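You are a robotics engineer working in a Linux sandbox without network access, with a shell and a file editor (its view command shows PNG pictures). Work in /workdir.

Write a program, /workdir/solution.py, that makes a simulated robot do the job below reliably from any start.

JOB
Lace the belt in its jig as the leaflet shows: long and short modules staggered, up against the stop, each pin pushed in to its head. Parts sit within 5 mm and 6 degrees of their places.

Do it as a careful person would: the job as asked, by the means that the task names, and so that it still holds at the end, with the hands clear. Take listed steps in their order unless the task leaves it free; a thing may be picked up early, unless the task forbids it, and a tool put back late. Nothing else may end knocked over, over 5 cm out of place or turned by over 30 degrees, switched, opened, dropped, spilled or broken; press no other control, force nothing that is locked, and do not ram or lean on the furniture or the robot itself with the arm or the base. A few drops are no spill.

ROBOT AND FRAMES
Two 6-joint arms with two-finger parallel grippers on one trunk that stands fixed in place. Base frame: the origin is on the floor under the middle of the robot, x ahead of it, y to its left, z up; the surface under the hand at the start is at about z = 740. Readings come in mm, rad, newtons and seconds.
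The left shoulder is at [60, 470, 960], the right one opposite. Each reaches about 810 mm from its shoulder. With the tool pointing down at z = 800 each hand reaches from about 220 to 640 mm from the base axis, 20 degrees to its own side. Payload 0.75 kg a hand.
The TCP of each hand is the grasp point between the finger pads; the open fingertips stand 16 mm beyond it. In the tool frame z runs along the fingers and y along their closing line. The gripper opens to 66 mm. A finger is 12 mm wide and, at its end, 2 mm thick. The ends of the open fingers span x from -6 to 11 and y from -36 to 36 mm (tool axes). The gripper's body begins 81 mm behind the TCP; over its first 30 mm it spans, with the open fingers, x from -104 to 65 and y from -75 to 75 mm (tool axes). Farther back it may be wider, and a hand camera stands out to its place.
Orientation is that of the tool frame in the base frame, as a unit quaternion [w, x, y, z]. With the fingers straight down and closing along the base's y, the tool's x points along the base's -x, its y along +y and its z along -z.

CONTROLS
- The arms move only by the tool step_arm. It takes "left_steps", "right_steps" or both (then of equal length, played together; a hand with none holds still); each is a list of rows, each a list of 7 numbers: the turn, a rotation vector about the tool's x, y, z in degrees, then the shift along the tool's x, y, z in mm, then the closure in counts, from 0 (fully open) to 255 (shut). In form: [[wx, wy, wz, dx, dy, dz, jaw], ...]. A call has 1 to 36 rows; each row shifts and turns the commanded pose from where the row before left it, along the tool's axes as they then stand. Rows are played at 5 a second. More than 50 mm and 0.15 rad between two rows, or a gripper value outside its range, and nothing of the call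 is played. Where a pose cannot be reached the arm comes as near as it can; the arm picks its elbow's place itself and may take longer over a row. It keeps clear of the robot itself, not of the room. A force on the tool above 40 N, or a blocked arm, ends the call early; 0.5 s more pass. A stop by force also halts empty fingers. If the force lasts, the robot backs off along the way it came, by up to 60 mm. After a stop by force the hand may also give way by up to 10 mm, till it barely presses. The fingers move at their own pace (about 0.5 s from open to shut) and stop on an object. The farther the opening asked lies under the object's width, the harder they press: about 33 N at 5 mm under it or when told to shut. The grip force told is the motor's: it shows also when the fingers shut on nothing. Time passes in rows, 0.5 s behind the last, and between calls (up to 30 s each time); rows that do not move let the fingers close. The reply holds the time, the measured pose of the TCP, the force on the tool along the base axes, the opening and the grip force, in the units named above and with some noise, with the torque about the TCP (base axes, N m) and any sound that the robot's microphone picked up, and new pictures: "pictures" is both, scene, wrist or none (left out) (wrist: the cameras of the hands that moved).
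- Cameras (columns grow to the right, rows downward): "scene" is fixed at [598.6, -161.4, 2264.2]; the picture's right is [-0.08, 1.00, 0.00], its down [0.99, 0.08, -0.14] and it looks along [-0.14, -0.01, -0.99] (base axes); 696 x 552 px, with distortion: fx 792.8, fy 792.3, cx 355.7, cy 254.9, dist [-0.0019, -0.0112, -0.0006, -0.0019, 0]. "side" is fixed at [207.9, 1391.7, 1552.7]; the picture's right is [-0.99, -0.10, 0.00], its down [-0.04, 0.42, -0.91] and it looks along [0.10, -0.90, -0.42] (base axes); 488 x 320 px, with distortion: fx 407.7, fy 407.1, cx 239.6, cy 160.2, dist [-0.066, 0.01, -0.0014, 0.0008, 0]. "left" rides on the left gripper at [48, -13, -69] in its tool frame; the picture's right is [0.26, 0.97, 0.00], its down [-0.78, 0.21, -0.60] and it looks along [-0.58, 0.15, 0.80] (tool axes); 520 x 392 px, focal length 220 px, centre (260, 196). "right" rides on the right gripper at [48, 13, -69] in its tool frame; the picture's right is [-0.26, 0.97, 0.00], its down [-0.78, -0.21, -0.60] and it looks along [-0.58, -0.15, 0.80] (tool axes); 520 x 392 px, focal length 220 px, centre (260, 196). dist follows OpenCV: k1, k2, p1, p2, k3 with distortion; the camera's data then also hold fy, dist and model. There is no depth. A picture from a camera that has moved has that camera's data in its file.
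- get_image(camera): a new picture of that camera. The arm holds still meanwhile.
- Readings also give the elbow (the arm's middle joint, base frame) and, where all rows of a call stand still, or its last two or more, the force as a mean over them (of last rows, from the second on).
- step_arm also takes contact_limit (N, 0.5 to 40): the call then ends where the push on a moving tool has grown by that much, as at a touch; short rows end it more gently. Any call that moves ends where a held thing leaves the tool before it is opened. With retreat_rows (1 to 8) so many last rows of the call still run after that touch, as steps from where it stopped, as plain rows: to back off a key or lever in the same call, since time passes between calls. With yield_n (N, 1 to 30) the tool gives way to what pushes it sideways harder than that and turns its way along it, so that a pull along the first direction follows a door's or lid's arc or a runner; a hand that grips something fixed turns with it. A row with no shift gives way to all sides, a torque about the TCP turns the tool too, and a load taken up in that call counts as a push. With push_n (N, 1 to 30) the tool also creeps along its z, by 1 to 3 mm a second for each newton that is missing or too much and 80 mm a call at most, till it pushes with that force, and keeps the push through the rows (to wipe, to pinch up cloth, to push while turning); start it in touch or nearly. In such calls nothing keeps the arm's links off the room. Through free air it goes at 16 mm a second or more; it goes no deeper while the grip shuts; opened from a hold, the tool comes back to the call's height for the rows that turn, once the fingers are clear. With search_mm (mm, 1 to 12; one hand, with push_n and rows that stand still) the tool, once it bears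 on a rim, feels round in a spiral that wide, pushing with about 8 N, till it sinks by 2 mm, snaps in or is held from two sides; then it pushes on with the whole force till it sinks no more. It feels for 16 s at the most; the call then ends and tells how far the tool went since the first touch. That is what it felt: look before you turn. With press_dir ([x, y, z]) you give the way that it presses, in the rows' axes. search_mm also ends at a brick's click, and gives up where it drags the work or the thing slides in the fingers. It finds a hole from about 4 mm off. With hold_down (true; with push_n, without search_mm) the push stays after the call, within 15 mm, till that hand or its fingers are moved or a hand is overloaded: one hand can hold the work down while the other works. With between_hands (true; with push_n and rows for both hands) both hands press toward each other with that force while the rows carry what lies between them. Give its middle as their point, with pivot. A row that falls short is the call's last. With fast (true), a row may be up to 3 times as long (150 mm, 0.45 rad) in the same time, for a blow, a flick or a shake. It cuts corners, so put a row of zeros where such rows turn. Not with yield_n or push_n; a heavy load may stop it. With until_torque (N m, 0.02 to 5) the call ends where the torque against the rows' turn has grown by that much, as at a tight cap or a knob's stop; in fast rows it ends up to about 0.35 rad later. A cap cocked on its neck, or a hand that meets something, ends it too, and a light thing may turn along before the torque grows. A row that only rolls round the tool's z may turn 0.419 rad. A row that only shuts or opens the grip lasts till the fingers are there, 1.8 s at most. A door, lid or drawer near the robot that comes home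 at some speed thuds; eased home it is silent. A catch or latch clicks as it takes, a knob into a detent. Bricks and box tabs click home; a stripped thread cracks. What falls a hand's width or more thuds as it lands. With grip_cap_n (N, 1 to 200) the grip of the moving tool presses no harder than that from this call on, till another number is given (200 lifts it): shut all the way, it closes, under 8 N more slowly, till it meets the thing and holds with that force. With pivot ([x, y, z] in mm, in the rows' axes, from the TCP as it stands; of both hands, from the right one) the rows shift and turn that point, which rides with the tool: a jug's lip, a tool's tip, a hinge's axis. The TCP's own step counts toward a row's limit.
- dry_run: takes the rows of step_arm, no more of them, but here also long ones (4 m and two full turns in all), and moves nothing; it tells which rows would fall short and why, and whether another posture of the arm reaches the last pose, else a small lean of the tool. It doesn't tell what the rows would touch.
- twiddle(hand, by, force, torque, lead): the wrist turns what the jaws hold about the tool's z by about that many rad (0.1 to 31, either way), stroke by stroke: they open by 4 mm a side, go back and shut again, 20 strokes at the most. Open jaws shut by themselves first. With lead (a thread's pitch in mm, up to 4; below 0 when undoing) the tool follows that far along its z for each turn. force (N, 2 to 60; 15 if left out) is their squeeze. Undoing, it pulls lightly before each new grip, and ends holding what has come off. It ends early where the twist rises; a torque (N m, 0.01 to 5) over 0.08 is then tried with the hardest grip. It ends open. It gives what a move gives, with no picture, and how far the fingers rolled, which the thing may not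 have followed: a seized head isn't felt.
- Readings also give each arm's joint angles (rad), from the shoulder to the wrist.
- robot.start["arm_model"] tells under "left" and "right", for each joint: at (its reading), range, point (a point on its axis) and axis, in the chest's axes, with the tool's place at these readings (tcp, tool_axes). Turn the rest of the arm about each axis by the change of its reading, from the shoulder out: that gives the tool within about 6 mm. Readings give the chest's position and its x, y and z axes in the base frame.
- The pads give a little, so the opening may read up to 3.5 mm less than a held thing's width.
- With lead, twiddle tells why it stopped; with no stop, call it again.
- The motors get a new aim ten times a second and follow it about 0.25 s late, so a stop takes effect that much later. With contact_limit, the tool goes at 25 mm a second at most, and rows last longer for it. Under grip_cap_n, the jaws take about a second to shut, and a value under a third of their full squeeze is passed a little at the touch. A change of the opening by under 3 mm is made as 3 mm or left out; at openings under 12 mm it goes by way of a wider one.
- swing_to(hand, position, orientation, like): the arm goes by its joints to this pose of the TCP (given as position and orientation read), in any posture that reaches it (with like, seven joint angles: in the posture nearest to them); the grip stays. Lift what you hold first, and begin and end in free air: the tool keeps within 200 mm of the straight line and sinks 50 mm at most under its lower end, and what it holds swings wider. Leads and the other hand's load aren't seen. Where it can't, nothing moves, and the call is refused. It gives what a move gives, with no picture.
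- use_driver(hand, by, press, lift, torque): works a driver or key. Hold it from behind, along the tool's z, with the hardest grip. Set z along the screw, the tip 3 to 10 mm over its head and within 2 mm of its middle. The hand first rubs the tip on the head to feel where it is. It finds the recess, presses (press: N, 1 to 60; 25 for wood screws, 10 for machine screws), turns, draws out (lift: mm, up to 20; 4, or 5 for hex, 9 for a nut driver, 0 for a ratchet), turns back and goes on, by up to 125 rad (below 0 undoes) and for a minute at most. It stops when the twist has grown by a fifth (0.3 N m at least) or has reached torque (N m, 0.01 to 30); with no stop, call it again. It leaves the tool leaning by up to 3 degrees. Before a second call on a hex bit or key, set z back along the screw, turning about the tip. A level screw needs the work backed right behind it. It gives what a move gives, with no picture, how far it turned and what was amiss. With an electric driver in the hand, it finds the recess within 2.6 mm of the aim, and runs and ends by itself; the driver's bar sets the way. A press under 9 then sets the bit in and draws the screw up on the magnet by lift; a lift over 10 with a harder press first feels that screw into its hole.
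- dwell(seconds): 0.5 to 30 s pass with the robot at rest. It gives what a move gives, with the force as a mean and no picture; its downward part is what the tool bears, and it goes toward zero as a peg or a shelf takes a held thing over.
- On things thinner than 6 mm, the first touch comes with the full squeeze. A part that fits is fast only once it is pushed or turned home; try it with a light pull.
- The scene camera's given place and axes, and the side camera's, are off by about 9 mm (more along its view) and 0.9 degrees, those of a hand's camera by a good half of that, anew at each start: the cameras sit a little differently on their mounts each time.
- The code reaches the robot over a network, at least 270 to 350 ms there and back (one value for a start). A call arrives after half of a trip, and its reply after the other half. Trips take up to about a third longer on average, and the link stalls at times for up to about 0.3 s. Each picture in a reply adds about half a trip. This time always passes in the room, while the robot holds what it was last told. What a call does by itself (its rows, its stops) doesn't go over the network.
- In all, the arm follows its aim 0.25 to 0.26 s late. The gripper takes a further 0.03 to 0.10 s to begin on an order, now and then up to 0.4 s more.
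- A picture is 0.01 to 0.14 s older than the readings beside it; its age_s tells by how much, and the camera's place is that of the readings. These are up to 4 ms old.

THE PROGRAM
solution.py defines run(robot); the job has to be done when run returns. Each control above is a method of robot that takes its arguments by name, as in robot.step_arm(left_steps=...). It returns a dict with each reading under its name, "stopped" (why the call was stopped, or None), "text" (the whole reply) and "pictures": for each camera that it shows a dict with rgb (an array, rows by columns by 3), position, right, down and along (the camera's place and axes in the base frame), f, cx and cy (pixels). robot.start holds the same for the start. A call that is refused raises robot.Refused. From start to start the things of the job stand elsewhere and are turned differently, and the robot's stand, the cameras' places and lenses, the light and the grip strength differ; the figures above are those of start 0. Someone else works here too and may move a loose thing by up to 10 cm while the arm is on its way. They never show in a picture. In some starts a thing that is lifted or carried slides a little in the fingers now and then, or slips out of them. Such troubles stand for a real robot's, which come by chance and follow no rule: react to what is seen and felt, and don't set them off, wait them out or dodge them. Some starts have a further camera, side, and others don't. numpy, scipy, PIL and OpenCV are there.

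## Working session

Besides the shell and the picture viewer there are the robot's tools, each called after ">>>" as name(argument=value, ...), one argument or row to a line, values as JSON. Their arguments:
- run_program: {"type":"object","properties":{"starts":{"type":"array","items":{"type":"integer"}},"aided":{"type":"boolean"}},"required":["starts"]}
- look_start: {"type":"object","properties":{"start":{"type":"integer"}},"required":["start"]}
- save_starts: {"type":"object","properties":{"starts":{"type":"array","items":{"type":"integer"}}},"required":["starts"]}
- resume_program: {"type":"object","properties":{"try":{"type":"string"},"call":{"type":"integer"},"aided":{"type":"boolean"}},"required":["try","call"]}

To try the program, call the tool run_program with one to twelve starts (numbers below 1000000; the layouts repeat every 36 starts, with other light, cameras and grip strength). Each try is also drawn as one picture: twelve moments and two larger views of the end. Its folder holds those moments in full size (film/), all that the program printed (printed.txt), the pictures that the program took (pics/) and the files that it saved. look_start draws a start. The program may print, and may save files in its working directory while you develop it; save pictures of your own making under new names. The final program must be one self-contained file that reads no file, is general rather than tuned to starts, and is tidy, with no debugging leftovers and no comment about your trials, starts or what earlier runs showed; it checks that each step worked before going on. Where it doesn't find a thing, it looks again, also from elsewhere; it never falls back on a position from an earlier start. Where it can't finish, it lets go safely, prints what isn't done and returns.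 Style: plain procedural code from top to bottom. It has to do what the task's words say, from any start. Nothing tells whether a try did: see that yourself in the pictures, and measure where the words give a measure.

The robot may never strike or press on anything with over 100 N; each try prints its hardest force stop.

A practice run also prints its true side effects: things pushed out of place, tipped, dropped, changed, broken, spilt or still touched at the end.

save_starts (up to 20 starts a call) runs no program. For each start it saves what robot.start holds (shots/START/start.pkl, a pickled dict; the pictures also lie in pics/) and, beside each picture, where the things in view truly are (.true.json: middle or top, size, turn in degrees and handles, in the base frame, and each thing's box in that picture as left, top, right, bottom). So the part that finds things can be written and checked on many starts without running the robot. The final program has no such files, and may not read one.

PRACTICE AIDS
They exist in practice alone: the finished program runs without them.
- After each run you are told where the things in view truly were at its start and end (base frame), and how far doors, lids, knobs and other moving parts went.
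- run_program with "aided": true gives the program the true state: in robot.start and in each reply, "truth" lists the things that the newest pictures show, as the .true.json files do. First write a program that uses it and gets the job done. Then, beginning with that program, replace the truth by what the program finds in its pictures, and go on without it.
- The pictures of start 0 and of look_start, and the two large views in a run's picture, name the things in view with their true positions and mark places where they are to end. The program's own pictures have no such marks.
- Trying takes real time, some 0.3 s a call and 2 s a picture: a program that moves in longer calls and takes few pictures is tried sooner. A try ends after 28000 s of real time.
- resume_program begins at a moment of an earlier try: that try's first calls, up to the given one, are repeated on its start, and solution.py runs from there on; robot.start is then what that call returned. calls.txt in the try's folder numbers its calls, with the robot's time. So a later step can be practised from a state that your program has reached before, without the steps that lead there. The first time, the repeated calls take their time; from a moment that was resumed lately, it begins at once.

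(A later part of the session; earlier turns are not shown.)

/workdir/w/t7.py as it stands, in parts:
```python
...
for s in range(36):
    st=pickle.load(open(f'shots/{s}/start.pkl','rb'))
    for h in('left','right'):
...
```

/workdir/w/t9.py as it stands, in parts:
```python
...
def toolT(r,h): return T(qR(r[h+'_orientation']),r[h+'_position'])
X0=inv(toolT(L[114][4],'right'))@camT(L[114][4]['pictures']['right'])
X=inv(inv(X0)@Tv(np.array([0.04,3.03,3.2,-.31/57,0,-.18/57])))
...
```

>>> run_program(
  starts=[0,5],
  aided=true,
)

```text
start 0: the program ran to its end; ended at 340 s after 222 calls; force stops 0; side effects: none; picture: runs/008_start0/film.png
truly, at the start (base frame, mm): long belt module middle [292.0, 177.0, 747.0], turned -100.0 degrees; short belt module middle [278.0, 17.0, 747.0], turned -76.0 degrees; long belt module middle [254.0, -96.0, 747.0], turned 103.0 degrees; short belt module middle [416.0, 138.0, 747.0], turned -148.0 degrees; hinge pin middle [299.0, -652.0, 759.0], turned -97.0 degrees; long belt module middle [377.0, 36.0, 747.0], turned -85.0 degrees; short belt module middle [342.0, -60.0, 747.0], turned -89.0 degrees; hinge pin middle [336.0, -656.0, 759.0], turned -97.0 degrees; long belt module middle [536.0, 189.0, 747.0], turned -103.0 degrees; short belt module middle [501.0, 40.0, 747.0], turned -103.0 degrees; hinge pin middle [374.0, -660.0, 759.0], turned -97.0 degrees; long belt module middle [470.0, -79.0, 747.0], turned -170.0 degrees; short belt module middle [588.0, -22.0, 747.0], turned -98.0 degrees; hinge pin middle [412.0, -665.0, 759.0], turned -97.0 degrees
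truly, at the end (base frame, mm): long belt module middle [292.0, 177.0, 747.0], turned -100.0 degrees; short belt module middle [278.0, 17.0, 747.0], turned -76.0 degrees; long belt module middle [254.0, -96.0, 747.0], turned 103.0 degrees; short belt module middle [416.0, 138.0, 747.0], turned -148.0 degrees; hinge pin middle [299.0, -652.0, 759.0], turned -97.0 degrees; long belt module middle [377.0, 36.0, 747.0], turned -85.0 degrees; short belt module middle [342.0, -60.0, 747.0], turned -89.0 degrees; hinge pin middle [336.0, -656.0, 759.0], turned -97.0 degrees; long belt module middle [536.0, 189.0, 747.0], turned -103.0 degrees; short belt module middle [501.0, 40.0, 747.0], turned -103.0 degrees; hinge pin middle [374.0, -660.0, 759.0], turned -97.0 degrees; long belt module middle [470.0, -79.0, 747.0], turned -170.0 degrees; short belt module middle [588.0, -22.0, 747.0], turned -98.0 degrees; hinge pin middle [412.0, -665.0, 759.0], turned -97.0 degrees; pin rest middle [355.0, -655.0, 750.0], turned -97.0 degrees; belt leaflet middle [733.0, -330.0, 873.0], turned -102.0 degrees
 right t 3.4 cmd [ 420. -400.  830.] err [-6.6 -1.2 -4. ] rot [-0.08  1.26  0.  ] F [-2.3, -0.6, -0.1] o 66.0 0.0 
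[ -0.85 -14.4  -11.08   0.71   3.91   2.33] [5.88 8.72 6.86 1.7  3.19 6.51]
1 0 -3:0.2+-0.6  0:0.5+-0.6  3:1.3+-1.7  6:2.4+-1.7  9:3.8+-2.4
1 1 -3:0.4+-0.4  0:0.2+-0.7  3:0.1+-0.7  6:1.0+-1.1  9:2.4+-1.8
1 2 -3:-0.3+-1.0  0:-0.4+-1.0  3:-0.6+-1.2  6:1.9+-2.0  9:1.6+-3.7
1 3 -3:-2.2+-2.4  0:-0.1+-1.9  3:-0.1+-1.7  6:1.4+-2.4  9:1.6+-3.3
1 4 -3:-1.8+-3.2  0:-0.8+-2.6  3:-1.3+-3.2  6:-0.7+-2.2  9:-1.5+-1.9
1 5 -3:-0.3+-3.2  0:1.0+-2.2  3:2.5+-2.7  6:3.7+-2.8  9:3.9+-2.9
2 0 -3:0.1+-0.6  0:1.1+-1.3  3:2.0+-1.7  6:5.1+-2.7
2 1 -3:0.1+-1.1  0:0.1+-0.9  3:2.2+-1.8  6:4.1+-3.0
2 2 -3:-0.6+-1.6  0:0.2+-1.4  3:1.5+-2.5  6:2.7+-2.6
2 3 -3:-1.2+-1.3  0:-0.3+-2.3  3:0.2+-1.3  6:2.1+-2.4
2 4 -3:-1.0+-2.6  0:0.0+-2.0  3:-0.5+-2.2  6:1.2+-2.3
2 5 -3:0.8+-1.7  0:2.0+-2.7  3:4.0+-3.7  6:4.8+-2.9
4 0 -3:0.1+-0.6  0:0.8+-1.4  3:4.0+-1.8  6:6.0+-2.0
4 1 -3:0.4+-0.9  0:0.9+-1.4  3:2.0+-2.8  6:3.4+-3.0
4 2 -3:-0.9+-2.2  0:-0.1+-1.5  3:-0.1+-1.5  6:1.8+-2.4
4 3 -3:-1.0+-1.4  0:1.3+-2.3  3:0.3+-1.5  6:2.2+-1.8
4 4 -3:-0.9+-3.0  0:0.8+-2.7  3:-0.3+-2.9  6:2.7+-2.6
4 5 -3:1.7+-1.8  0:3.1+-3.2  3:4.7+-3.6  6:5.4+-3.2

start 5: the program ran to its end; ended at 347 s after 222 calls; force stops 0; side effects: none; picture: runs/008_start5/film.png
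truly, at the start (base frame, mm): long belt module middle [267.0, 155.0, 747.0], turned 75.0 degrees; short belt module middle [272.0, 48.0, 747.0], turned -79.0 degrees; long belt module middle [286.0, -38.0, 747.0], turned -9.0 degrees; short belt module middle [335.0, 276.0, 747.0], turned -108.0 degrees; hinge pin middle [365.0, -465.0, 759.0], turned -112.0 degrees; long belt module middle [364.0, 100.0, 747.0], turned -113.0 degrees; short belt module middle [406.0, -8.0, 747.0], turned -18.0 degrees; hinge pin middle [400.0, -479.0, 759.0], turned -112.0 degrees; long belt module middle [462.0, 209.0, 747.0], turned -84.0 degrees; short belt module middle [592.0, 42.0, 747.0], turned -90.0 degrees; hinge pin middle [435.0, -493.0, 759.0], turned -112.0 degrees; long belt module middle [484.0, 16.0, 747.0], turned 97.0 degrees; short belt module middle [543.0, 146.0, 747.0], turned 84.0 degrees; hinge pin middle [471.0, -507.0, 759.0], turned -112.0 degrees; belt leaflet middle [678.0, -273.0, 873.0], turned -94.0 degrees
truly, at the end (base frame, mm): long belt module middle [267.0, 155.0, 747.0], turned 75.0 degrees; short belt module middle [272.0, 48.0, 747.0], turned -79.0 degrees; long belt module middle [286.0, -38.0, 747.0], turned -9.0 degrees; short belt module middle [335.0, 276.0, 747.0], turned -108.0 degrees; hinge pin middle [365.0, -465.0, 759.0], turned -112.0 degrees; long belt module middle [364.0, 100.0, 747.0], turned -113.0 degrees; short belt module middle [406.0, -8.0, 747.0], turned -18.0 degrees; hinge pin middle [400.0, -479.0, 759.0], turned -112.0 degrees; long belt module middle [462.0, 209.0, 747.0], turned -84.0 degrees; short belt module middle [592.0, 42.0, 747.0], turned -90.0 degrees; hinge pin middle [435.0, -493.0, 759.0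], turned -112.0 degrees; long belt module middle [484.0, 16.0, 747.0], turned 97.0 degrees; short belt module middle [543.0, 146.0, 747.0], turned 84.0 degrees; hinge pin middle [471.0, -507.0, 759.0], turned -112.0 degrees; pin rest middle [418.0, -483.0, 750.0], turned -112.0 degrees; belt leaflet middle [678.0, -273.0, 873.0], turned -94.0 degrees
 right t 3.7 cmd [ 420. -400.  830.] err [-7.7  0.1 -4.1] rot [-0.08  1.53  0.24] F [-2.3, -0.8, 0.1] o 66.1 0.1 
[  1.57 -15.41  -7.     1.78   2.     3.12] [ 4.55 10.44  8.99  1.05  1.16  6.91]
1 0 -3:0.2+-0.7  0:0.1+-0.6  3:1.1+-1.2  6:3.3+-2.0  9:4.6+-1.5
1 1 -3:-0.3+-0.4  0:0.3+-0.9  3:0.8+-1.0  6:1.8+-1.8  9:3.4+-1.2
1 2 -3:0.2+-1.1  0:0.7+-1.4  3:1.4+-1.6  6:2.7+-1.7  9:4.6+-1.5
1 3 -3:0.3+-2.0  0:2.4+-2.5  3:1.2+-3.1  6:1.2+-2.1  9:2.6+-2.3
1 4 -3:-0.8+-2.1  0:-0.5+-2.5  3:-0.0+-2.6  6:0.3+-3.0  9:1.2+-2.9
1 5 -3:0.1+-2.0  0:0.9+-3.1  3:1.8+-3.9  6:2.6+-2.8  9:3.5+-3.8
2 0 -3:0.1+-0.6  0:0.6+-1.1  3:3.3+-1.4  6:5.0+-1.9
2 1 -3:-0.1+-0.7  0:2.1+-1.7  3:3.9+-2.1  6:6.2+-1.9
2 2 -3:1.2+-2.2  0:2.7+-1.8  3:4.5+-2.1  6:5.3+-1.7
2 3 -3:-0.7+-2.2  0:0.3+-2.4  3:1.5+-2.4  6:3.3+-2.4
2 4 -3:-1.2+-2.5  0:-1.5+-2.7  3:0.6+-2.9  6:1.1+-3.6
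2 5 -3:2.0+-2.3  0:3.3+-3.0  3:5.6+-2.9  6:4.2+-4.0
4 0 -3:-0.1+-0.8  0:0.8+-1.2  3:4.2+-1.9  6:4.8+-1.8
4 1 -3:0.1+-1.0  0:1.2+-1.7  3:4.9+-2.3  6:7.3+-2.0
4 2 -3:1.7+-1.6  0:2.6+-2.0  3:5.6+-1.6  6:7.7+-2.1
4 3 -3:0.0+-2.1  0:1.1+-1.7  3:2.3+-2.2  6:3.0+-2.7
4 4 -3:-2.3+-2.0  0:-1.6+-2.7  3:-1.5+-2.8  6:-0.6+-2.6
4 5 -3:1.1+-1.8  0:3.6+-2.5  3:4.2+-2.7  6:3.7+-4.1
```

```bash
mkdir -p /workdir/src; cd /workdir; cat > src/10_head.py <<'EOF'
"""Lace a modular belt in its jig: five staggered rows against the stop, joined by four pins.

A Kalman filter fed with edges from the hand cameras keeps the places of all parts together with
the errors of the arms and cameras. Modules are pinched by one knuckle and slid into the row
before; pins are threaded in from the open side and pushed home with the shut fingers.
Lengths are in mm; poses are 4x4 matrices in the base frame.
"""
import cv2
import numpy as np
from numpy.linalg import inv, norm
from scipy.ndimage import map_coordinates
from scipy.spatial.transform import Rotation

TABLE = 740.0
SHOULDER = {"left": np.array([60.0, 470.0]), "right": np.array([60.0, -470.0])}
JOINTS = [0, 1, 3, 4, 5, 6]

# Module frame: x along the hinges, y toward the stop, origin under the middle.
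CELLS = {"long": 8, "short": 4}
CELL, KNUCKLE, BODY, HINGE, RADIUS, THICK = 12.5, 11.5, 11.4, 19.0, 7.0, 14.0
# Jig frame: origin on the plate in the corner of rail and stop, x along the stop, y into the stop.
JIG_WIDTH, JIG_LENGTH, JIG_HEIGHT, FENCE_WIDTH, FENCE_HEIGHT = 151.2, 265.2, 18.0, 10.3, 12.0
# Pin frame: x from the point to the head, origin in the middle.
PIN_HALF, PIN_RADIUS, PIN_CONE, HEAD_RADIUS, HEAD_THICK, PIN_REST = 76.0, 3.0, 5.0, 5.0, 4.0, 18.8
# The fingers end at z = 16 of the tool frame; their tips span x = -3.1 to 6.7.
TIP_Z, TIP_BACK, TIP_FRONT = 16.0, -3.1, 6.7
TABLE_COLOUR = np.array([170.0, 130.0, 100.0], np.float32)


class Trouble(Exception):
    """A step did not work and cannot be mended where it failed."""


# ---------------------------------------------------------------- poses

def pose(position=(0, 0, 0), rotation=np.eye(3)):
    matrix = np.eye(4)
    matrix[:3, :3], matrix[:3, 3] = rotation, position
    return matrix


def shift(x=0.0, y=0.0, z=0.0):
    return pose((x, y, z))


def turn(axis, degrees):
    return pose(rotation=Rotation.from_euler(axis, degrees, degrees=True).as_matrix())


def from_twist(twist):
    return pose(twist[:3], Rotation.from_rotvec(twist[3:]).as_matrix())


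def to_twist(matrix):
    return np.r_[matrix[:3, 3], Rotation.from_matrix(matrix[:3, :3]).as_rotvec()]


def apply(matrix, points):
    return np.asarray(points, float) @ matrix[:3, :3].T + matrix[:3, 3]


def heading(matrix):
    return np.degrees(np.arctan2(matrix[1, 0], matrix[0, 0]))


def lying(x, y, z, degrees):
    return shift(x, y, z) @ turn("z", degrees)


def wrap(degrees, period=360.0):
    return (degrees + period / 2) % period - period / 2


EOF
cat > src/20_find.py <<'EOF'
# ---------------------------------------------------------------- finding things in a picture

def stated_camera(picture):
    axes = np.array([picture["right"], picture["down"], picture["along"]]).T
    return pose(picture["position"], Rotation.from_matrix(axes).as_matrix())


def project(picture, points):
    """Pixels of points that are given in the camera's frame."""
    flat = points[..., :2] / np.maximum(points[..., 2:], 1.0)
    if picture.get("dist") is not None:
        k1, k2, p1, p2, k3 = picture["dist"]
        x, y = flat[..., 0], flat[..., 1]
        r2 = np.minimum(x * x + y * y, 2.0)
        gain = 1 + r2 * (k1 + r2 * (k2 + r2 * k3))
        flat = np.stack([x * gain + 2 * p1 * x * y + p2 * (r2 + 2 * x * x),
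                         y * gain + 2 * p2 * x * y + p1 * (r2 + 2 * y * y)], -1)
    return flat * [picture["f"], picture.get("fy", picture["f"])] + [picture["cx"] - 0.5, picture["cy"] - 0.5]


def balanced(rgb):
    """The picture with exposure and colour cast taken out, by the wood of the table."""
    image = cv2.GaussianBlur(rgb.astype(np.float32), (0, 0), 0.7)
    pixels = image[::3, ::3].reshape(-1, 3)
    red, green, blue = pixels.T
    wood = pixels[(red > 1.1 * green) & (red < 1.7 * green) & (green > 1.06 * blue) & (red > 45)]
    if len(wood) < 200:
        return image
    wood = wood[wood[:, 0] >= np.percentile(wood[:, 0], 35)]
    return image * (TABLE_COLOUR / np.median(wood, axis=0))


def contrast(image, kind):
    """A channel in which things of this kind are brighter than their surroundings."""
    weights = {"long": (-0.4, 0, 1), "short": (-0.4, 0, 1), "fence": (-1, 1, 0), "plate": (-1, 0, 1),
               "pin": (-1, 0, 1), "fingers": (-1, 0, 0)}[kind]
    return image @ np.array(weights, np.float32)


def outline(kind):
    """Rectangles (x0, x1, y0, y1) that make up a thing from above, and the height of that outline."""
    if kind == "jig":
        return [(-FENCE_WIDTH, 0, -JIG_LENGTH, 0), (-FENCE_WIDTH, JIG_WIDTH, 0, FENCE_WIDTH)], FENCE_HEIGHT - 2
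    if kind == "pin":
        return [(2 - PIN_HALF, PIN_HALF, -PIN_RADIUS, PIN_RADIUS),
                (PIN_HALF - HEAD_THICK, PIN_HALF, -HEAD_RADIUS, HEAD_RADIUS)], 0.0
    half = (CELLS[kind] * CELL - 1) / 2
    boxes = [(-half, half, -BODY, BODY)]
    for cell in range(CELLS[kind]):
        x, side = knuckle_x(kind, cell), 1 if cell % 2 else -1
        boxes.append((x - KNUCKLE / 2, x + KNUCKLE / 2, 0, side * (HINGE + RADIUS - 1)))
    return boxes, THICK


def knuckle_x(kind, cell):
    """Middle of a knuckle; even cells point away from the stop, odd ones toward it."""
    return (cell + 0.5 - CELLS[kind] / 2) * CELL


def stencil(kind, degrees, grid):
    """The turned outline as an image (rows along x), centred on the thing's origin."""
    corners = [apply(turn("z", degrees), [(a, c, 0), (b, c, 0), (b, d, 0), (a, d, 0)])[:, 1::-1]
               for a, b, c, d in outline(kind)[0]]
    half = int((np.abs(corners).max() + 10) / grid)
    size = 2 * half + 1
    image = np.zeros((4 * size, 4 * size), np.uint8)
    for corner in corners:
        cv2.fillConvexPoly(image, np.round((corner / grid + half) * 4 + 1.5).astype(np.int32), 255)
    return cv2.resize(image, (size, size), interpolation=cv2.INTER_AREA).astype(np.float32) / 255


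def detect(picture, camera, kind, level, region, hidden=None, grid=2.0):
    """Things of one kind that lie at a level within region (x0, x1, y0, y1): [(score, pose)], best first."""
    xs, ys = np.arange(region[0], region[1], grid), np.arange(region[2], region[3], grid)
    plane = np.stack([*np.meshgrid(xs, ys, indexing="ij"), np.full((len(xs), len(ys)), level + outline(kind)[1])], -1)
    points = apply(inv(camera), plane)
    pixels = project(picture, points).astype(np.float32)
    view = cv2.remap(balanced(picture["rgb"]), pixels, None, cv2.INTER_LINEAR)
    clear = np.ones(picture["rgb"].shape[:2], np.float32) if hidden is None else (~hidden).astype(np.float32)
    clear = cv2.remap(clear, pixels, None, cv2.INTER_NEAREST) * (points[..., 2] > 20).astype(np.float32)
    value = contrast(view, "fence" if kind == "jig" else kind)
    low, high = {"jig": (10, 60), "pin": (15, 90), "long": (35, 130), "short": (30, 90)}[kind]
    value = np.clip((value - low) / (high - low), 0, 1) * clear
    angles = {"jig": np.arange(-135, -44, 1.5), "pin": np.arange(-180, 180, 2.5)}.get(kind, np.arange(-180, 0, 5.0))
    best, best_angle = np.zeros_like(value), np.zeros_like(value)
    for angle in angles:
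        shape = stencil(kind, angle, grid)
        window = cv2.dilate((shape > 0.3).astype(np.float32), np.ones((int(14 / grid) | 1,) * 2, np.uint8))

        def total(image, weight):
            return cv2.filter2D(image, -1, weight, borderType=cv2.BORDER_CONSTANT)

        count, inside = total(clear, window) + 1e-3, total(clear, shape)
        plain, square = total(value, window), total(value * value, window)
        spread = np.maximum(square - plain * plain / count, 0) + 0.006 * window.sum()
        model = np.maximum(total(clear, shape * shape) - inside * inside / count, 0) + 1.0
        score = (total(value, shape) - plain * inside / count) / np.sqrt(spread * model)
        score *= np.clip(inside / shape.sum(), 0, 1) ** 0.4
        best_angle[score > best] = angle
        best = np.maximum(best, score)
    found = []
    while best.max() > 0.5 and len(found) < 12:
        i, j = np.unravel_index(best.argmax(), best.shape)
        place, score = lying(xs[i], ys[j], level, best_angle[i, j]), best[i, j]
        near = np.abs(apply(inv(place), plane)[..., :2])
        best[(near < {"jig": (999, 999), "pin": (110, 12), "long": (80, 34), "short": (36, 34)}[kind]).all(-1)] = 0
        if kind in CELLS:
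            body = (near < (CELLS[kind] * CELL / 2 - 5, 8)).all(-1) & (clear > 0)
            if not body.any() or (np.median(view[body][:, 1]) > 168) != (kind == "long"):
                continue
        found.append((float(score), place))
    return found


EOF
cat > w/t10.py <<'EOF'
import pickle,json,time,sys
exec(open('src/10_head.py').read()+open('src/20_find.py').read())
np.set_printoptions(precision=2, suppress=True, linewidth=190)
J={}
for s in range(36):
    st=pickle.load(open(f'shots/{s}/start.pkl','rb'));pic=st['pictures']['scene'];C=stated_camera(pic);t=time.time()
    allt={}
    for c in ['scene','left','right','side']:
        for x in json.load(open(f'shots/{s}/pics/000_{c}.true.json'))['things']: allt[(x['name'],tuple(x['centre']))]=x
    out=f'{s}';offs=[]
    for kind,lev,reg,nm in[('long',740,(170,780,-400,480),'long'),('short',740,(170,780,-400,480),'short'),('pin',759,(170,780,-950,-250),'hinge'),('jig',758,(170,780,-600,100),'')]:
        f=detect(pic,C,kind,lev,reg)
        if kind=='jig':
            o=np.median(offs,0);J[s]=(f[0][1][:2,3]-o,heading(f[0][1]),f[0][0]) if f else None;out+=f' jig {J[s]} off {o}';continue
        tr=[x for x in allt.values() if x['name'].startswith(nm)];good=[];bad=[]
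        for sc,p in f:
            x=min(tr,key=lambda x:norm(p[:2,3]-x['centre'][:2]));d=p[:2,3]-x['centre'][:2]
            if norm(d)<60 and abs(wrap(heading(p)-x['yaw'],360 if kind=='pin' else 180))<8: good.append(sc);offs+=[d]*(kind!='pin')
            else: bad.append(round(sc,2))
        out+=f' {kind} {len(good)} min {min(good+[1]):.2f} {bad or ""}'
    print(out.replace('np.float64','').replace('array',''),round(time.time()-t))
pickle.dump(J,open('w/jigs.pkl','wb'))
EOF
python3 w/t10.py
```

```text
0 long 5 min 0.72  short 5 min 0.93 [0.69, 0.57] pin 1 min 0.87 [0.87, 0.87, 0.87] jig (([ 530.5, -199. ]), (-89.99999999999999), 0.8889551162719727) off [  1.5 -29. ] 10
1 long 3 min 0.91  short 4 min 0.78 [0.61, 0.59, 0.54, 0.5] pin 3 min 0.82 [0.77] jig None off [ 21. -15.] 10
2 long 4 min 0.92  short 4 min 0.61 [0.57, 0.55] pin 3 min 0.85 [0.85] jig None off [-14.    0.5] 10
3 long 5 min 0.91  short 4 min 0.91 [0.59, 0.56, 0.54, 0.52, 0.51, 0.51] pin 2 min 0.86 [0.87, 0.86] jig None off [ 7. -4.] 10
4 long 5 min 0.79 [0.51] short 3 min 0.93 [0.57, 0.55] pin 3 min 0.85 [0.87] jig None off [-9. -7.] 9
5 long 3 min 0.94 [0.53, 0.5] short 4 min 0.63 [0.57, 0.52] pin 3 min 0.88 [0.88] jig (([ 529., -100.]), (-89.99999999999999), 0.5829614996910095) off [11.  6.] 9
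6 long 5 min 0.51 [0.57, 0.51] short 4 min 0.91  pin 0 min 1.00 [0.82, 0.81, 0.81, 0.81] jig (([ 581., -248.]), (-89.99999999999999), 0.5857153534889221) off [9. 6.] 10
7 long 5 min 0.91 [0.53, 0.52] short 1 min 0.92 [0.54, 0.53, 0.52] pin 1 min 0.84 [0.84, 0.78, 0.52] jig (([ 533., -101.]), (-89.99999999999999), 0.5108291506767273) off [-9. 15.] 10
8 long 5 min 0.70 [0.5] short 4 min 0.94 [0.51, 0.5] pin 2 min 0.84 [0.85, 0.85, 0.6] jig None off [  6. -28.] 10
9 long 5 min 0.92  short 5 min 0.92 [0.56, 0.52, 0.51, 0.5] pin 1 min 0.89 [0.89, 0.89, 0.89] jig (([526., -95.]), (-89.99999999999999), 0.8650795221328735) off [12.  9.] 10
10 long 5 min 0.84 [0.52] short 4 min 0.63 [0.53, 0.51] pin 3 min 0.69 [0.83] jig None off [-6.  4.] 9
11 long 3 min 0.92  short 1 min 0.55 [0.61, 0.54, 0.53] pin 3 min 0.90 [0.9] jig (([ 588. , -144.5]), (-88.5), 0.8315364718437195) off [-38.  -11.5] 9
12 long 4 min 0.58 [0.53, 0.52] short 4 min 0.92 [0.5] pin 4 min 0.66  jig None off [5. 8.] 10
13 long 5 min 0.60  short 3 min 0.56 [0.61] pin 3 min 0.90 [0.89] jig (([ 530.5, -152. ]), (-89.99999999999999), 0.700041651725769) off [9.5 4. ] 10
14 long 5 min 0.89  short 5 min 0.91 [0.57, 0.53, 0.51] pin 4 min 0.84  jig (([ 579.5, -198. ]), (-89.99999999999999), 0.602114200592041) off [-27.5 -22. ] 10
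15 long 5 min 0.92 [0.53, 0.51] short 4 min 0.69  pin 1 min 0.88 [0.88, 0.87, 0.87] jig (([ 534., -100.]), (-89.99999999999999), 0.5353295207023621) off [2. 2.] 10
16 long 5 min 0.78  short 5 min 0.63 [0.51] pin 3 min 0.90 [0.9] jig (([ 531., -197.]), (-89.99999999999999), 0.8823990821838379) off [3. 7.] 10
17 long 5 min 0.51  short 3 min 0.88 [0.58] pin 3 min 0.87 [0.87] jig (([ 526.5, -199. ]), (-89.99999999999999), 0.5156425833702087) off [15.5  3. ] 10
18 long 5 min 0.80 [0.52] short 4 min 0.92 [0.54] pin 0 min 1.00 [0.51] jig None off [3. 9.] 10
19 long 4 min 0.63  short 4 min 0.88 [0.64, 0.55, 0.54, 0.51] pin 3 min 0.90 [0.9] jig (([532. , -96.5]), (-89.99999999999999), 0.7349308729171753) off [8.  2.5] 10
20 long 5 min 0.72 [0.55] short 4 min 0.92 [0.52, 0.51] pin 3 min 0.90 [0.9, 0.52] jig None off [ 2. -4.] 10
21 long 5 min 0.73 [0.54, 0.52, 0.51] short 4 min 0.93 [0.51] pin 3 min 0.69 [0.61] jig None off [-6.  7.] 10
22 long 5 min 0.61 [0.52] short 5 min 0.79 [0.57, 0.54] pin 2 min 0.88 [0.89, 0.87] jig (([ 585.5, -146. ]), (-88.5), 0.5563912987709045) off [-3.5 -8. ] 10
23 long 5 min 0.84 [0.56] short 3 min 0.93 [0.54] pin 4 min 0.65  jig (([ 523.5, -247. ]), (-89.99999999999999), 0.5443434119224548) off [ 2.5 -7. ] 10
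24 long 5 min 0.64  short 2 min 0.91 [0.59, 0.52] pin 1 min 0.62 [0.83, 0.75, 0.68] jig None off [11. 15.] 10
25 long 4 min 0.92 [0.57] short 4 min 0.89 [0.63, 0.56, 0.56, 0.56, 0.51] pin 1 min 0.85 [0.85] jig (([ 530.5, -147. ]), (-89.99999999999999), 0.5213746428489685) off [-32.5  11. ] 10
26 long 4 min 0.58  short 4 min 0.78 [0.57, 0.55, 0.53, 0.53] pin 3 min 0.88 [0.89] jig (([ 525. , -194.5]), (-89.99999999999999), 0.7185959219932556) off [-21.  -33.5] 9
27 long 2 min 0.92  short 2 min 0.92 [0.55, 0.52] pin 4 min 0.89  jig (([ 533., -150.]), (-89.99999999999999), 0.6776176691055298) off [  9. -12.] 9
28 long 3 min 0.92 [0.5] short 5 min 0.91 [0.82, 0.8, 0.75, 0.54, 0.53, 0.52] pin 0 min 1.00 [0.84] jig None off [-6.  11.5] 9
29 long 5 min 0.91 [0.51] short 3 min 0.93 [0.71, 0.6] pin 3 min 0.91 [0.92] jig (([ 533., -302.]), (-89.99999999999999), 0.579201340675354) off [-1. 16.] 9
30 long 5 min 0.92  short 3 min 0.93 [0.55] pin 2 min 0.80 [0.82, 0.81, 0.61] jig (([ 529., -300.]), (-89.99999999999999), 0.6207771301269531) off [ 1. 28.] 10
31 long 5 min 0.64  short 5 min 0.88 [0.52] pin 2 min 0.72 [0.88, 0.87] jig None off [11.   5.5] 10
32 long 5 min 0.64  short 5 min 0.89 [0.56, 0.53, 0.53, 0.52, 0.52, 0.51] pin 2 min 0.89 [0.9, 0.9] jig (([ 528.5, -197. ]), (-89.99999999999999), 0.8827643394470215) off [5.5 9. ] 10
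33 long 5 min 0.93 [0.52] short 5 min 0.93 [0.53] pin 2 min 0.88 [0.9, 0.89] jig (([533. , -97.5]), (-89.99999999999999), 0.8765395879745483) off [-3.  -4.5] 10
34 long 5 min 0.81 [0.5] short 5 min 0.88 [0.53, 0.52, 0.52, 0.51, 0.51] pin 0 min 1.00 [0.87, 0.86, 0.85, 0.85] jig None off [-11.5  14.5] 10
35 long 5 min 0.67  short 3 min 0.61 [0.58, 0.53, 0.52] pin 1 min 0.85 [0.86, 0.6, 0.5] jig None off [-15.5 -27.5] 10
```

```bash
cd /workdir; ls; ls src w runs; cat src/10_head.py src/20_find.py
```

```text
pics
runs
shots
solution.py
src
start0
w
runs:
003_start9
004_start9
005_start0
006_start0
007_start0
008_start0
008_start5

src:
10_head.py
20_find.py

w:
a.png
b.png
base.py
c5.pkl
c5b.pkl
jigs.pkl
kin.py
sheet.py
sheet0.png
sheet1.png
sheet2.png
sheet3.png
t1.py
t10.py
t2.py
t3.py
t4.py
t5.py
t6.py
t7.py
t8.py
t9.py
vis.py
"""Lace a modular belt in its jig: five staggered rows against the stop, joined by four pins.

A Kalman filter fed with edges from the hand cameras keeps the places of all parts together with
the errors of the arms and cameras. Modules are pinched by one knuckle and slid into the row
before; pins are threaded in from the open side and pushed home with the shut fingers.
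Lengths are in mm; poses are 4x4 matrices in the base frame.
"""
import cv2
import numpy as np
from numpy.linalg import inv, norm
from scipy.ndimage import map_coordinates
from scipy.spatial.transform import Rotation

TABLE = 740.0
SHOULDER = {"left": np.array([60.0, 470.0]), "right": np.array([60.0, -470.0])}
JOINTS = [0, 1, 3, 4, 5, 6]

# Module frame: x along the hinges, y toward the stop, origin under the middle.
CELLS = {"long": 8, "short": 4}
CELL, KNUCKLE, BODY, HINGE, RADIUS, THICK = 12.5, 11.5, 11.4, 19.0, 7.0, 14.0
# Jig frame: origin on the plate in the corner of rail and stop, x along the stop, y into the stop.
JIG_WIDTH, JIG_LENGTH, JIG_HEIGHT, FENCE_WIDTH, FENCE_HEIGHT = 151.2, 265.2, 18.0, 10.3, 12.0
# Pin frame: x from the point to the head, origin in the middle.
PIN_HALF, PIN_RADIUS, PIN_CONE, HEAD_RADIUS, HEAD_THICK, PIN_REST = 76.0, 3.0, 5.0, 5.0, 4.0, 18.8
# The fingers end at z = 16 of the tool frame; their tips span x = -3.1 to 6.7.
TIP_Z, TIP_BACK, TIP_FRONT = 16.0, -3.1, 6.7
TABLE_COLOUR = np.array([170.0, 130.0, 100.0], np.float32)


class Trouble(Exception):
    """A step did not work and cannot be mended where it failed."""


# ---------------------------------------------------------------- poses

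def pose(position=(0, 0, 0), rotation=np.eye(3)):
    matrix = np.eye(4)
    matrix[:3, :3], matrix[:3, 3] = rotation, position
    return matrix


def shift(x=0.0, y=0.0, z=0.0):
    return pose((x, y, z))


def turn(axis, degrees):
    return pose(rotation=Rotation.from_euler(axis, degrees, degrees=True).as_matrix())


def from_twist(twist):
    return pose(twist[:3], Rotation.from_rotvec(twist[3:]).as_matrix())


def to_twist(matrix):
    return np.r_[matrix[:3, 3], Rotation.from_matrix(matrix[:3, :3]).as_rotvec()]


def apply(matrix, points):
    return np.asarray(points, float) @ matrix[:3, :3].T + matrix[:3, 3]


def heading(matrix):
    return np.degrees(np.arctan2(matrix[1, 0], matrix[0, 0]))


def lying(x, y, z, degrees):
    return shift(x, y, z) @ turn("z", degrees)


def wrap(degrees, period=360.0):
    return (degrees + period / 2) % period - period / 2


# ---------------------------------------------------------------- finding things in a picture

def stated_camera(picture):
    axes = np.array([picture["right"], picture["down"], picture["along"]]).T
    return pose(picture["position"], Rotation.from_matrix(axes).as_matrix())


def project(picture, points):
    """Pixels of points that are given in the camera's frame."""
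    flat = points[..., :2] / np.maximum(points[..., 2:], 1.0)
    if picture.get("dist") is not None:
        k1, k2, p1, p2, k3 = picture["dist"]
        x, y = flat[..., 0], flat[..., 1]
        r2 = np.minimum(x * x + y * y, 2.0)
        gain = 1 + r2 * (k1 + r2 * (k2 + r2 * k3))
        flat = np.stack([x * gain + 2 * p1 * x * y + p2 * (r2 + 2 * x * x),
                         y * gain + 2 * p2 * x * y + p1 * (r2 + 2 * y * y)], -1)
    return flat * [picture["f"], picture.get("fy", picture["f"])] + [picture["cx"] - 0.5, picture["cy"] - 0.5]


def balanced(rgb):
    """The picture with exposure and colour cast taken out, by the wood of the table."""
    image = cv2.GaussianBlur(rgb.astype(np.float32), (0, 0), 0.7)
    pixels = image[::3, ::3].reshape(-1, 3)
    red, green, blue = pixels.T
    wood = pixels[(red > 1.1 * green) & (red < 1.7 * green) & (green > 1.06 * blue) & (red > 45)]
    if len(wood) < 200:
        return image
    wood = wood[wood[:, 0] >= np.percentile(wood[:, 0], 35)]
    return image * (TABLE_COLOUR / np.median(wood, axis=0))


def contrast(image, kind):
    """A channel in which things of this kind are brighter than their surroundings."""
    weights = {"long": (-0.4, 0, 1), "short": (-0.4, 0, 1), "fence": (-1, 1, 0), "plate": (-1, 0, 1),
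               "pin": (-1, 0, 1), "fingers": (-1, 0, 0)}[kind]
    return image @ np.array(weights, np.float32)


def outline(kind):
    """Rectangles (x0, x1, y0, y1) that make up a thing from above, and the height of that outline."""
    if kind == "jig":
        return [(-FENCE_WIDTH, 0, -JIG_LENGTH, 0), (-FENCE_WIDTH, JIG_WIDTH, 0, FENCE_WIDTH)], FENCE_HEIGHT - 2
    if kind == "pin":
        return [(2 - PIN_HALF, PIN_HALF, -PIN_RADIUS, PIN_RADIUS),
                (PIN_HALF - HEAD_THICK, PIN_HALF, -HEAD_RADIUS, HEAD_RADIUS)], 0.0
    half = (CELLS[kind] * CELL - 1) / 2
    boxes = [(-half, half, -BODY, BODY)]
    for cell in range(CELLS[kind]):
        x, side = knuckle_x(kind, cell), 1 if cell % 2 else -1
        boxes.append((x - KNUCKLE / 2, x + KNUCKLE / 2, 0, side * (HINGE + RADIUS - 1)))
    return boxes, THICK


def knuckle_x(kind, cell):
    """Middle of a knuckle; even cells point away from the stop, odd ones toward it."""
    return (cell + 0.5 - CELLS[kind] / 2) * CELL


def stencil(kind, degrees, grid):
    """The turned outline as an image (rows along x), centred on the thing's origin."""
    corners = [apply(turn("z", degrees), [(a, c, 0), (b, c, 0), (b, d, 0), (a, d, 0)])[:, 1::-1]
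               for a, b, c, d in outline(kind)[0]]
    half = int((np.abs(corners).max() + 10) / grid)
    size = 2 * half + 1
    image = np.zeros((4 * size, 4 * size), np.uint8)
    for corner in corners:
        cv2.fillConvexPoly(image, np.round((corner / grid + half) * 4 + 1.5).astype(np.int32), 255)
    return cv2.resize(image, (size, size), interpolation=cv2.INTER_AREA).astype(np.float32) / 255


def detect(picture, camera, kind, level, region, hidden=None, grid=2.0):
    """Things of one kind that lie at a level within region (x0, x1, y0, y1): [(score, pose)], best first."""
    xs, ys = np.arange(region[0], region[1], grid), np.arange(region[2], region[3], grid)
    plane = np.stack([*np.meshgrid(xs, ys, indexing="ij"), np.full((len(xs), len(ys)), level + outline(kind)[1])], -1)
    points = apply(inv(camera), plane)
    pixels = project(picture, points).astype(np.float32)
    view = cv2.remap(balanced(picture["rgb"]), pixels, None, cv2.INTER_LINEAR)
    clear = np.ones(picture["rgb"].shape[:2], np.float32) if hidden is None else (~hidden).astype(np.float32)
    clear = cv2.remap(clear, pixels, None, cv2.INTER_NEAREST) * (points[..., 2] > 20).astype(np.float32)
    value = contrast(view, "fence" if kind == "jig" else kind)
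    low, high = {"jig": (10, 60), "pin": (15, 90), "long": (35, 130), "short": (30, 90)}[kind]
    value = np.clip((value - low) / (high - low), 0, 1) * clear
    angles = {"jig": np.arange(-135, -44, 1.5), "pin": np.arange(-180, 180, 2.5)}.get(kind, np.arange(-180, 0, 5.0))
    best, best_angle = np.zeros_like(value), np.zeros_like(value)
    for angle in angles:
        shape = stencil(kind, angle, grid)
        window = cv2.dilate((shape > 0.3).astype(np.float32), np.ones((int(14 / grid) | 1,) * 2, np.uint8))

        def total(image, weight):
            return cv2.filter2D(image, -1, weight, borderType=cv2.BORDER_CONSTANT)

        count, inside = total(clear, window) + 1e-3, total(clear, shape)
        plain, square = total(value, window), total(value * value, window)
        spread = np.maximum(square - plain * plain / count, 0) + 0.006 * window.sum()
        model = np.maximum(total(clear, shape * shape) - inside * inside / count, 0) + 1.0
        score = (total(value, shape) - plain * inside / count) / np.sqrt(spread * model)
        score *= np.clip(inside / shape.sum(), 0, 1) ** 0.4
        best_angle[score > best] = angle
        best = np.maximum(best, score)
    found = []
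    while best.max() > 0.5 and len(found) < 12:
        i, j = np.unravel_index(best.argmax(), best.shape)
        place, score = lying(xs[i], ys[j], level, best_angle[i, j]), best[i, j]
        near = np.abs(apply(inv(place), plane)[..., :2])
        best[(near < {"jig": (999, 999), "pin": (110, 12), "long": (80, 34), "short": (36, 34)}[kind]).all(-1)] = 0
        if kind in CELLS:
            body = (near < (CELLS[kind] * CELL / 2 - 5, 8)).all(-1) & (clear > 0)
            if not body.any() or (np.median(view[body][:, 1]) > 168) != (kind == "long"):
                continue
        found.append((float(score), place))
    return found
```

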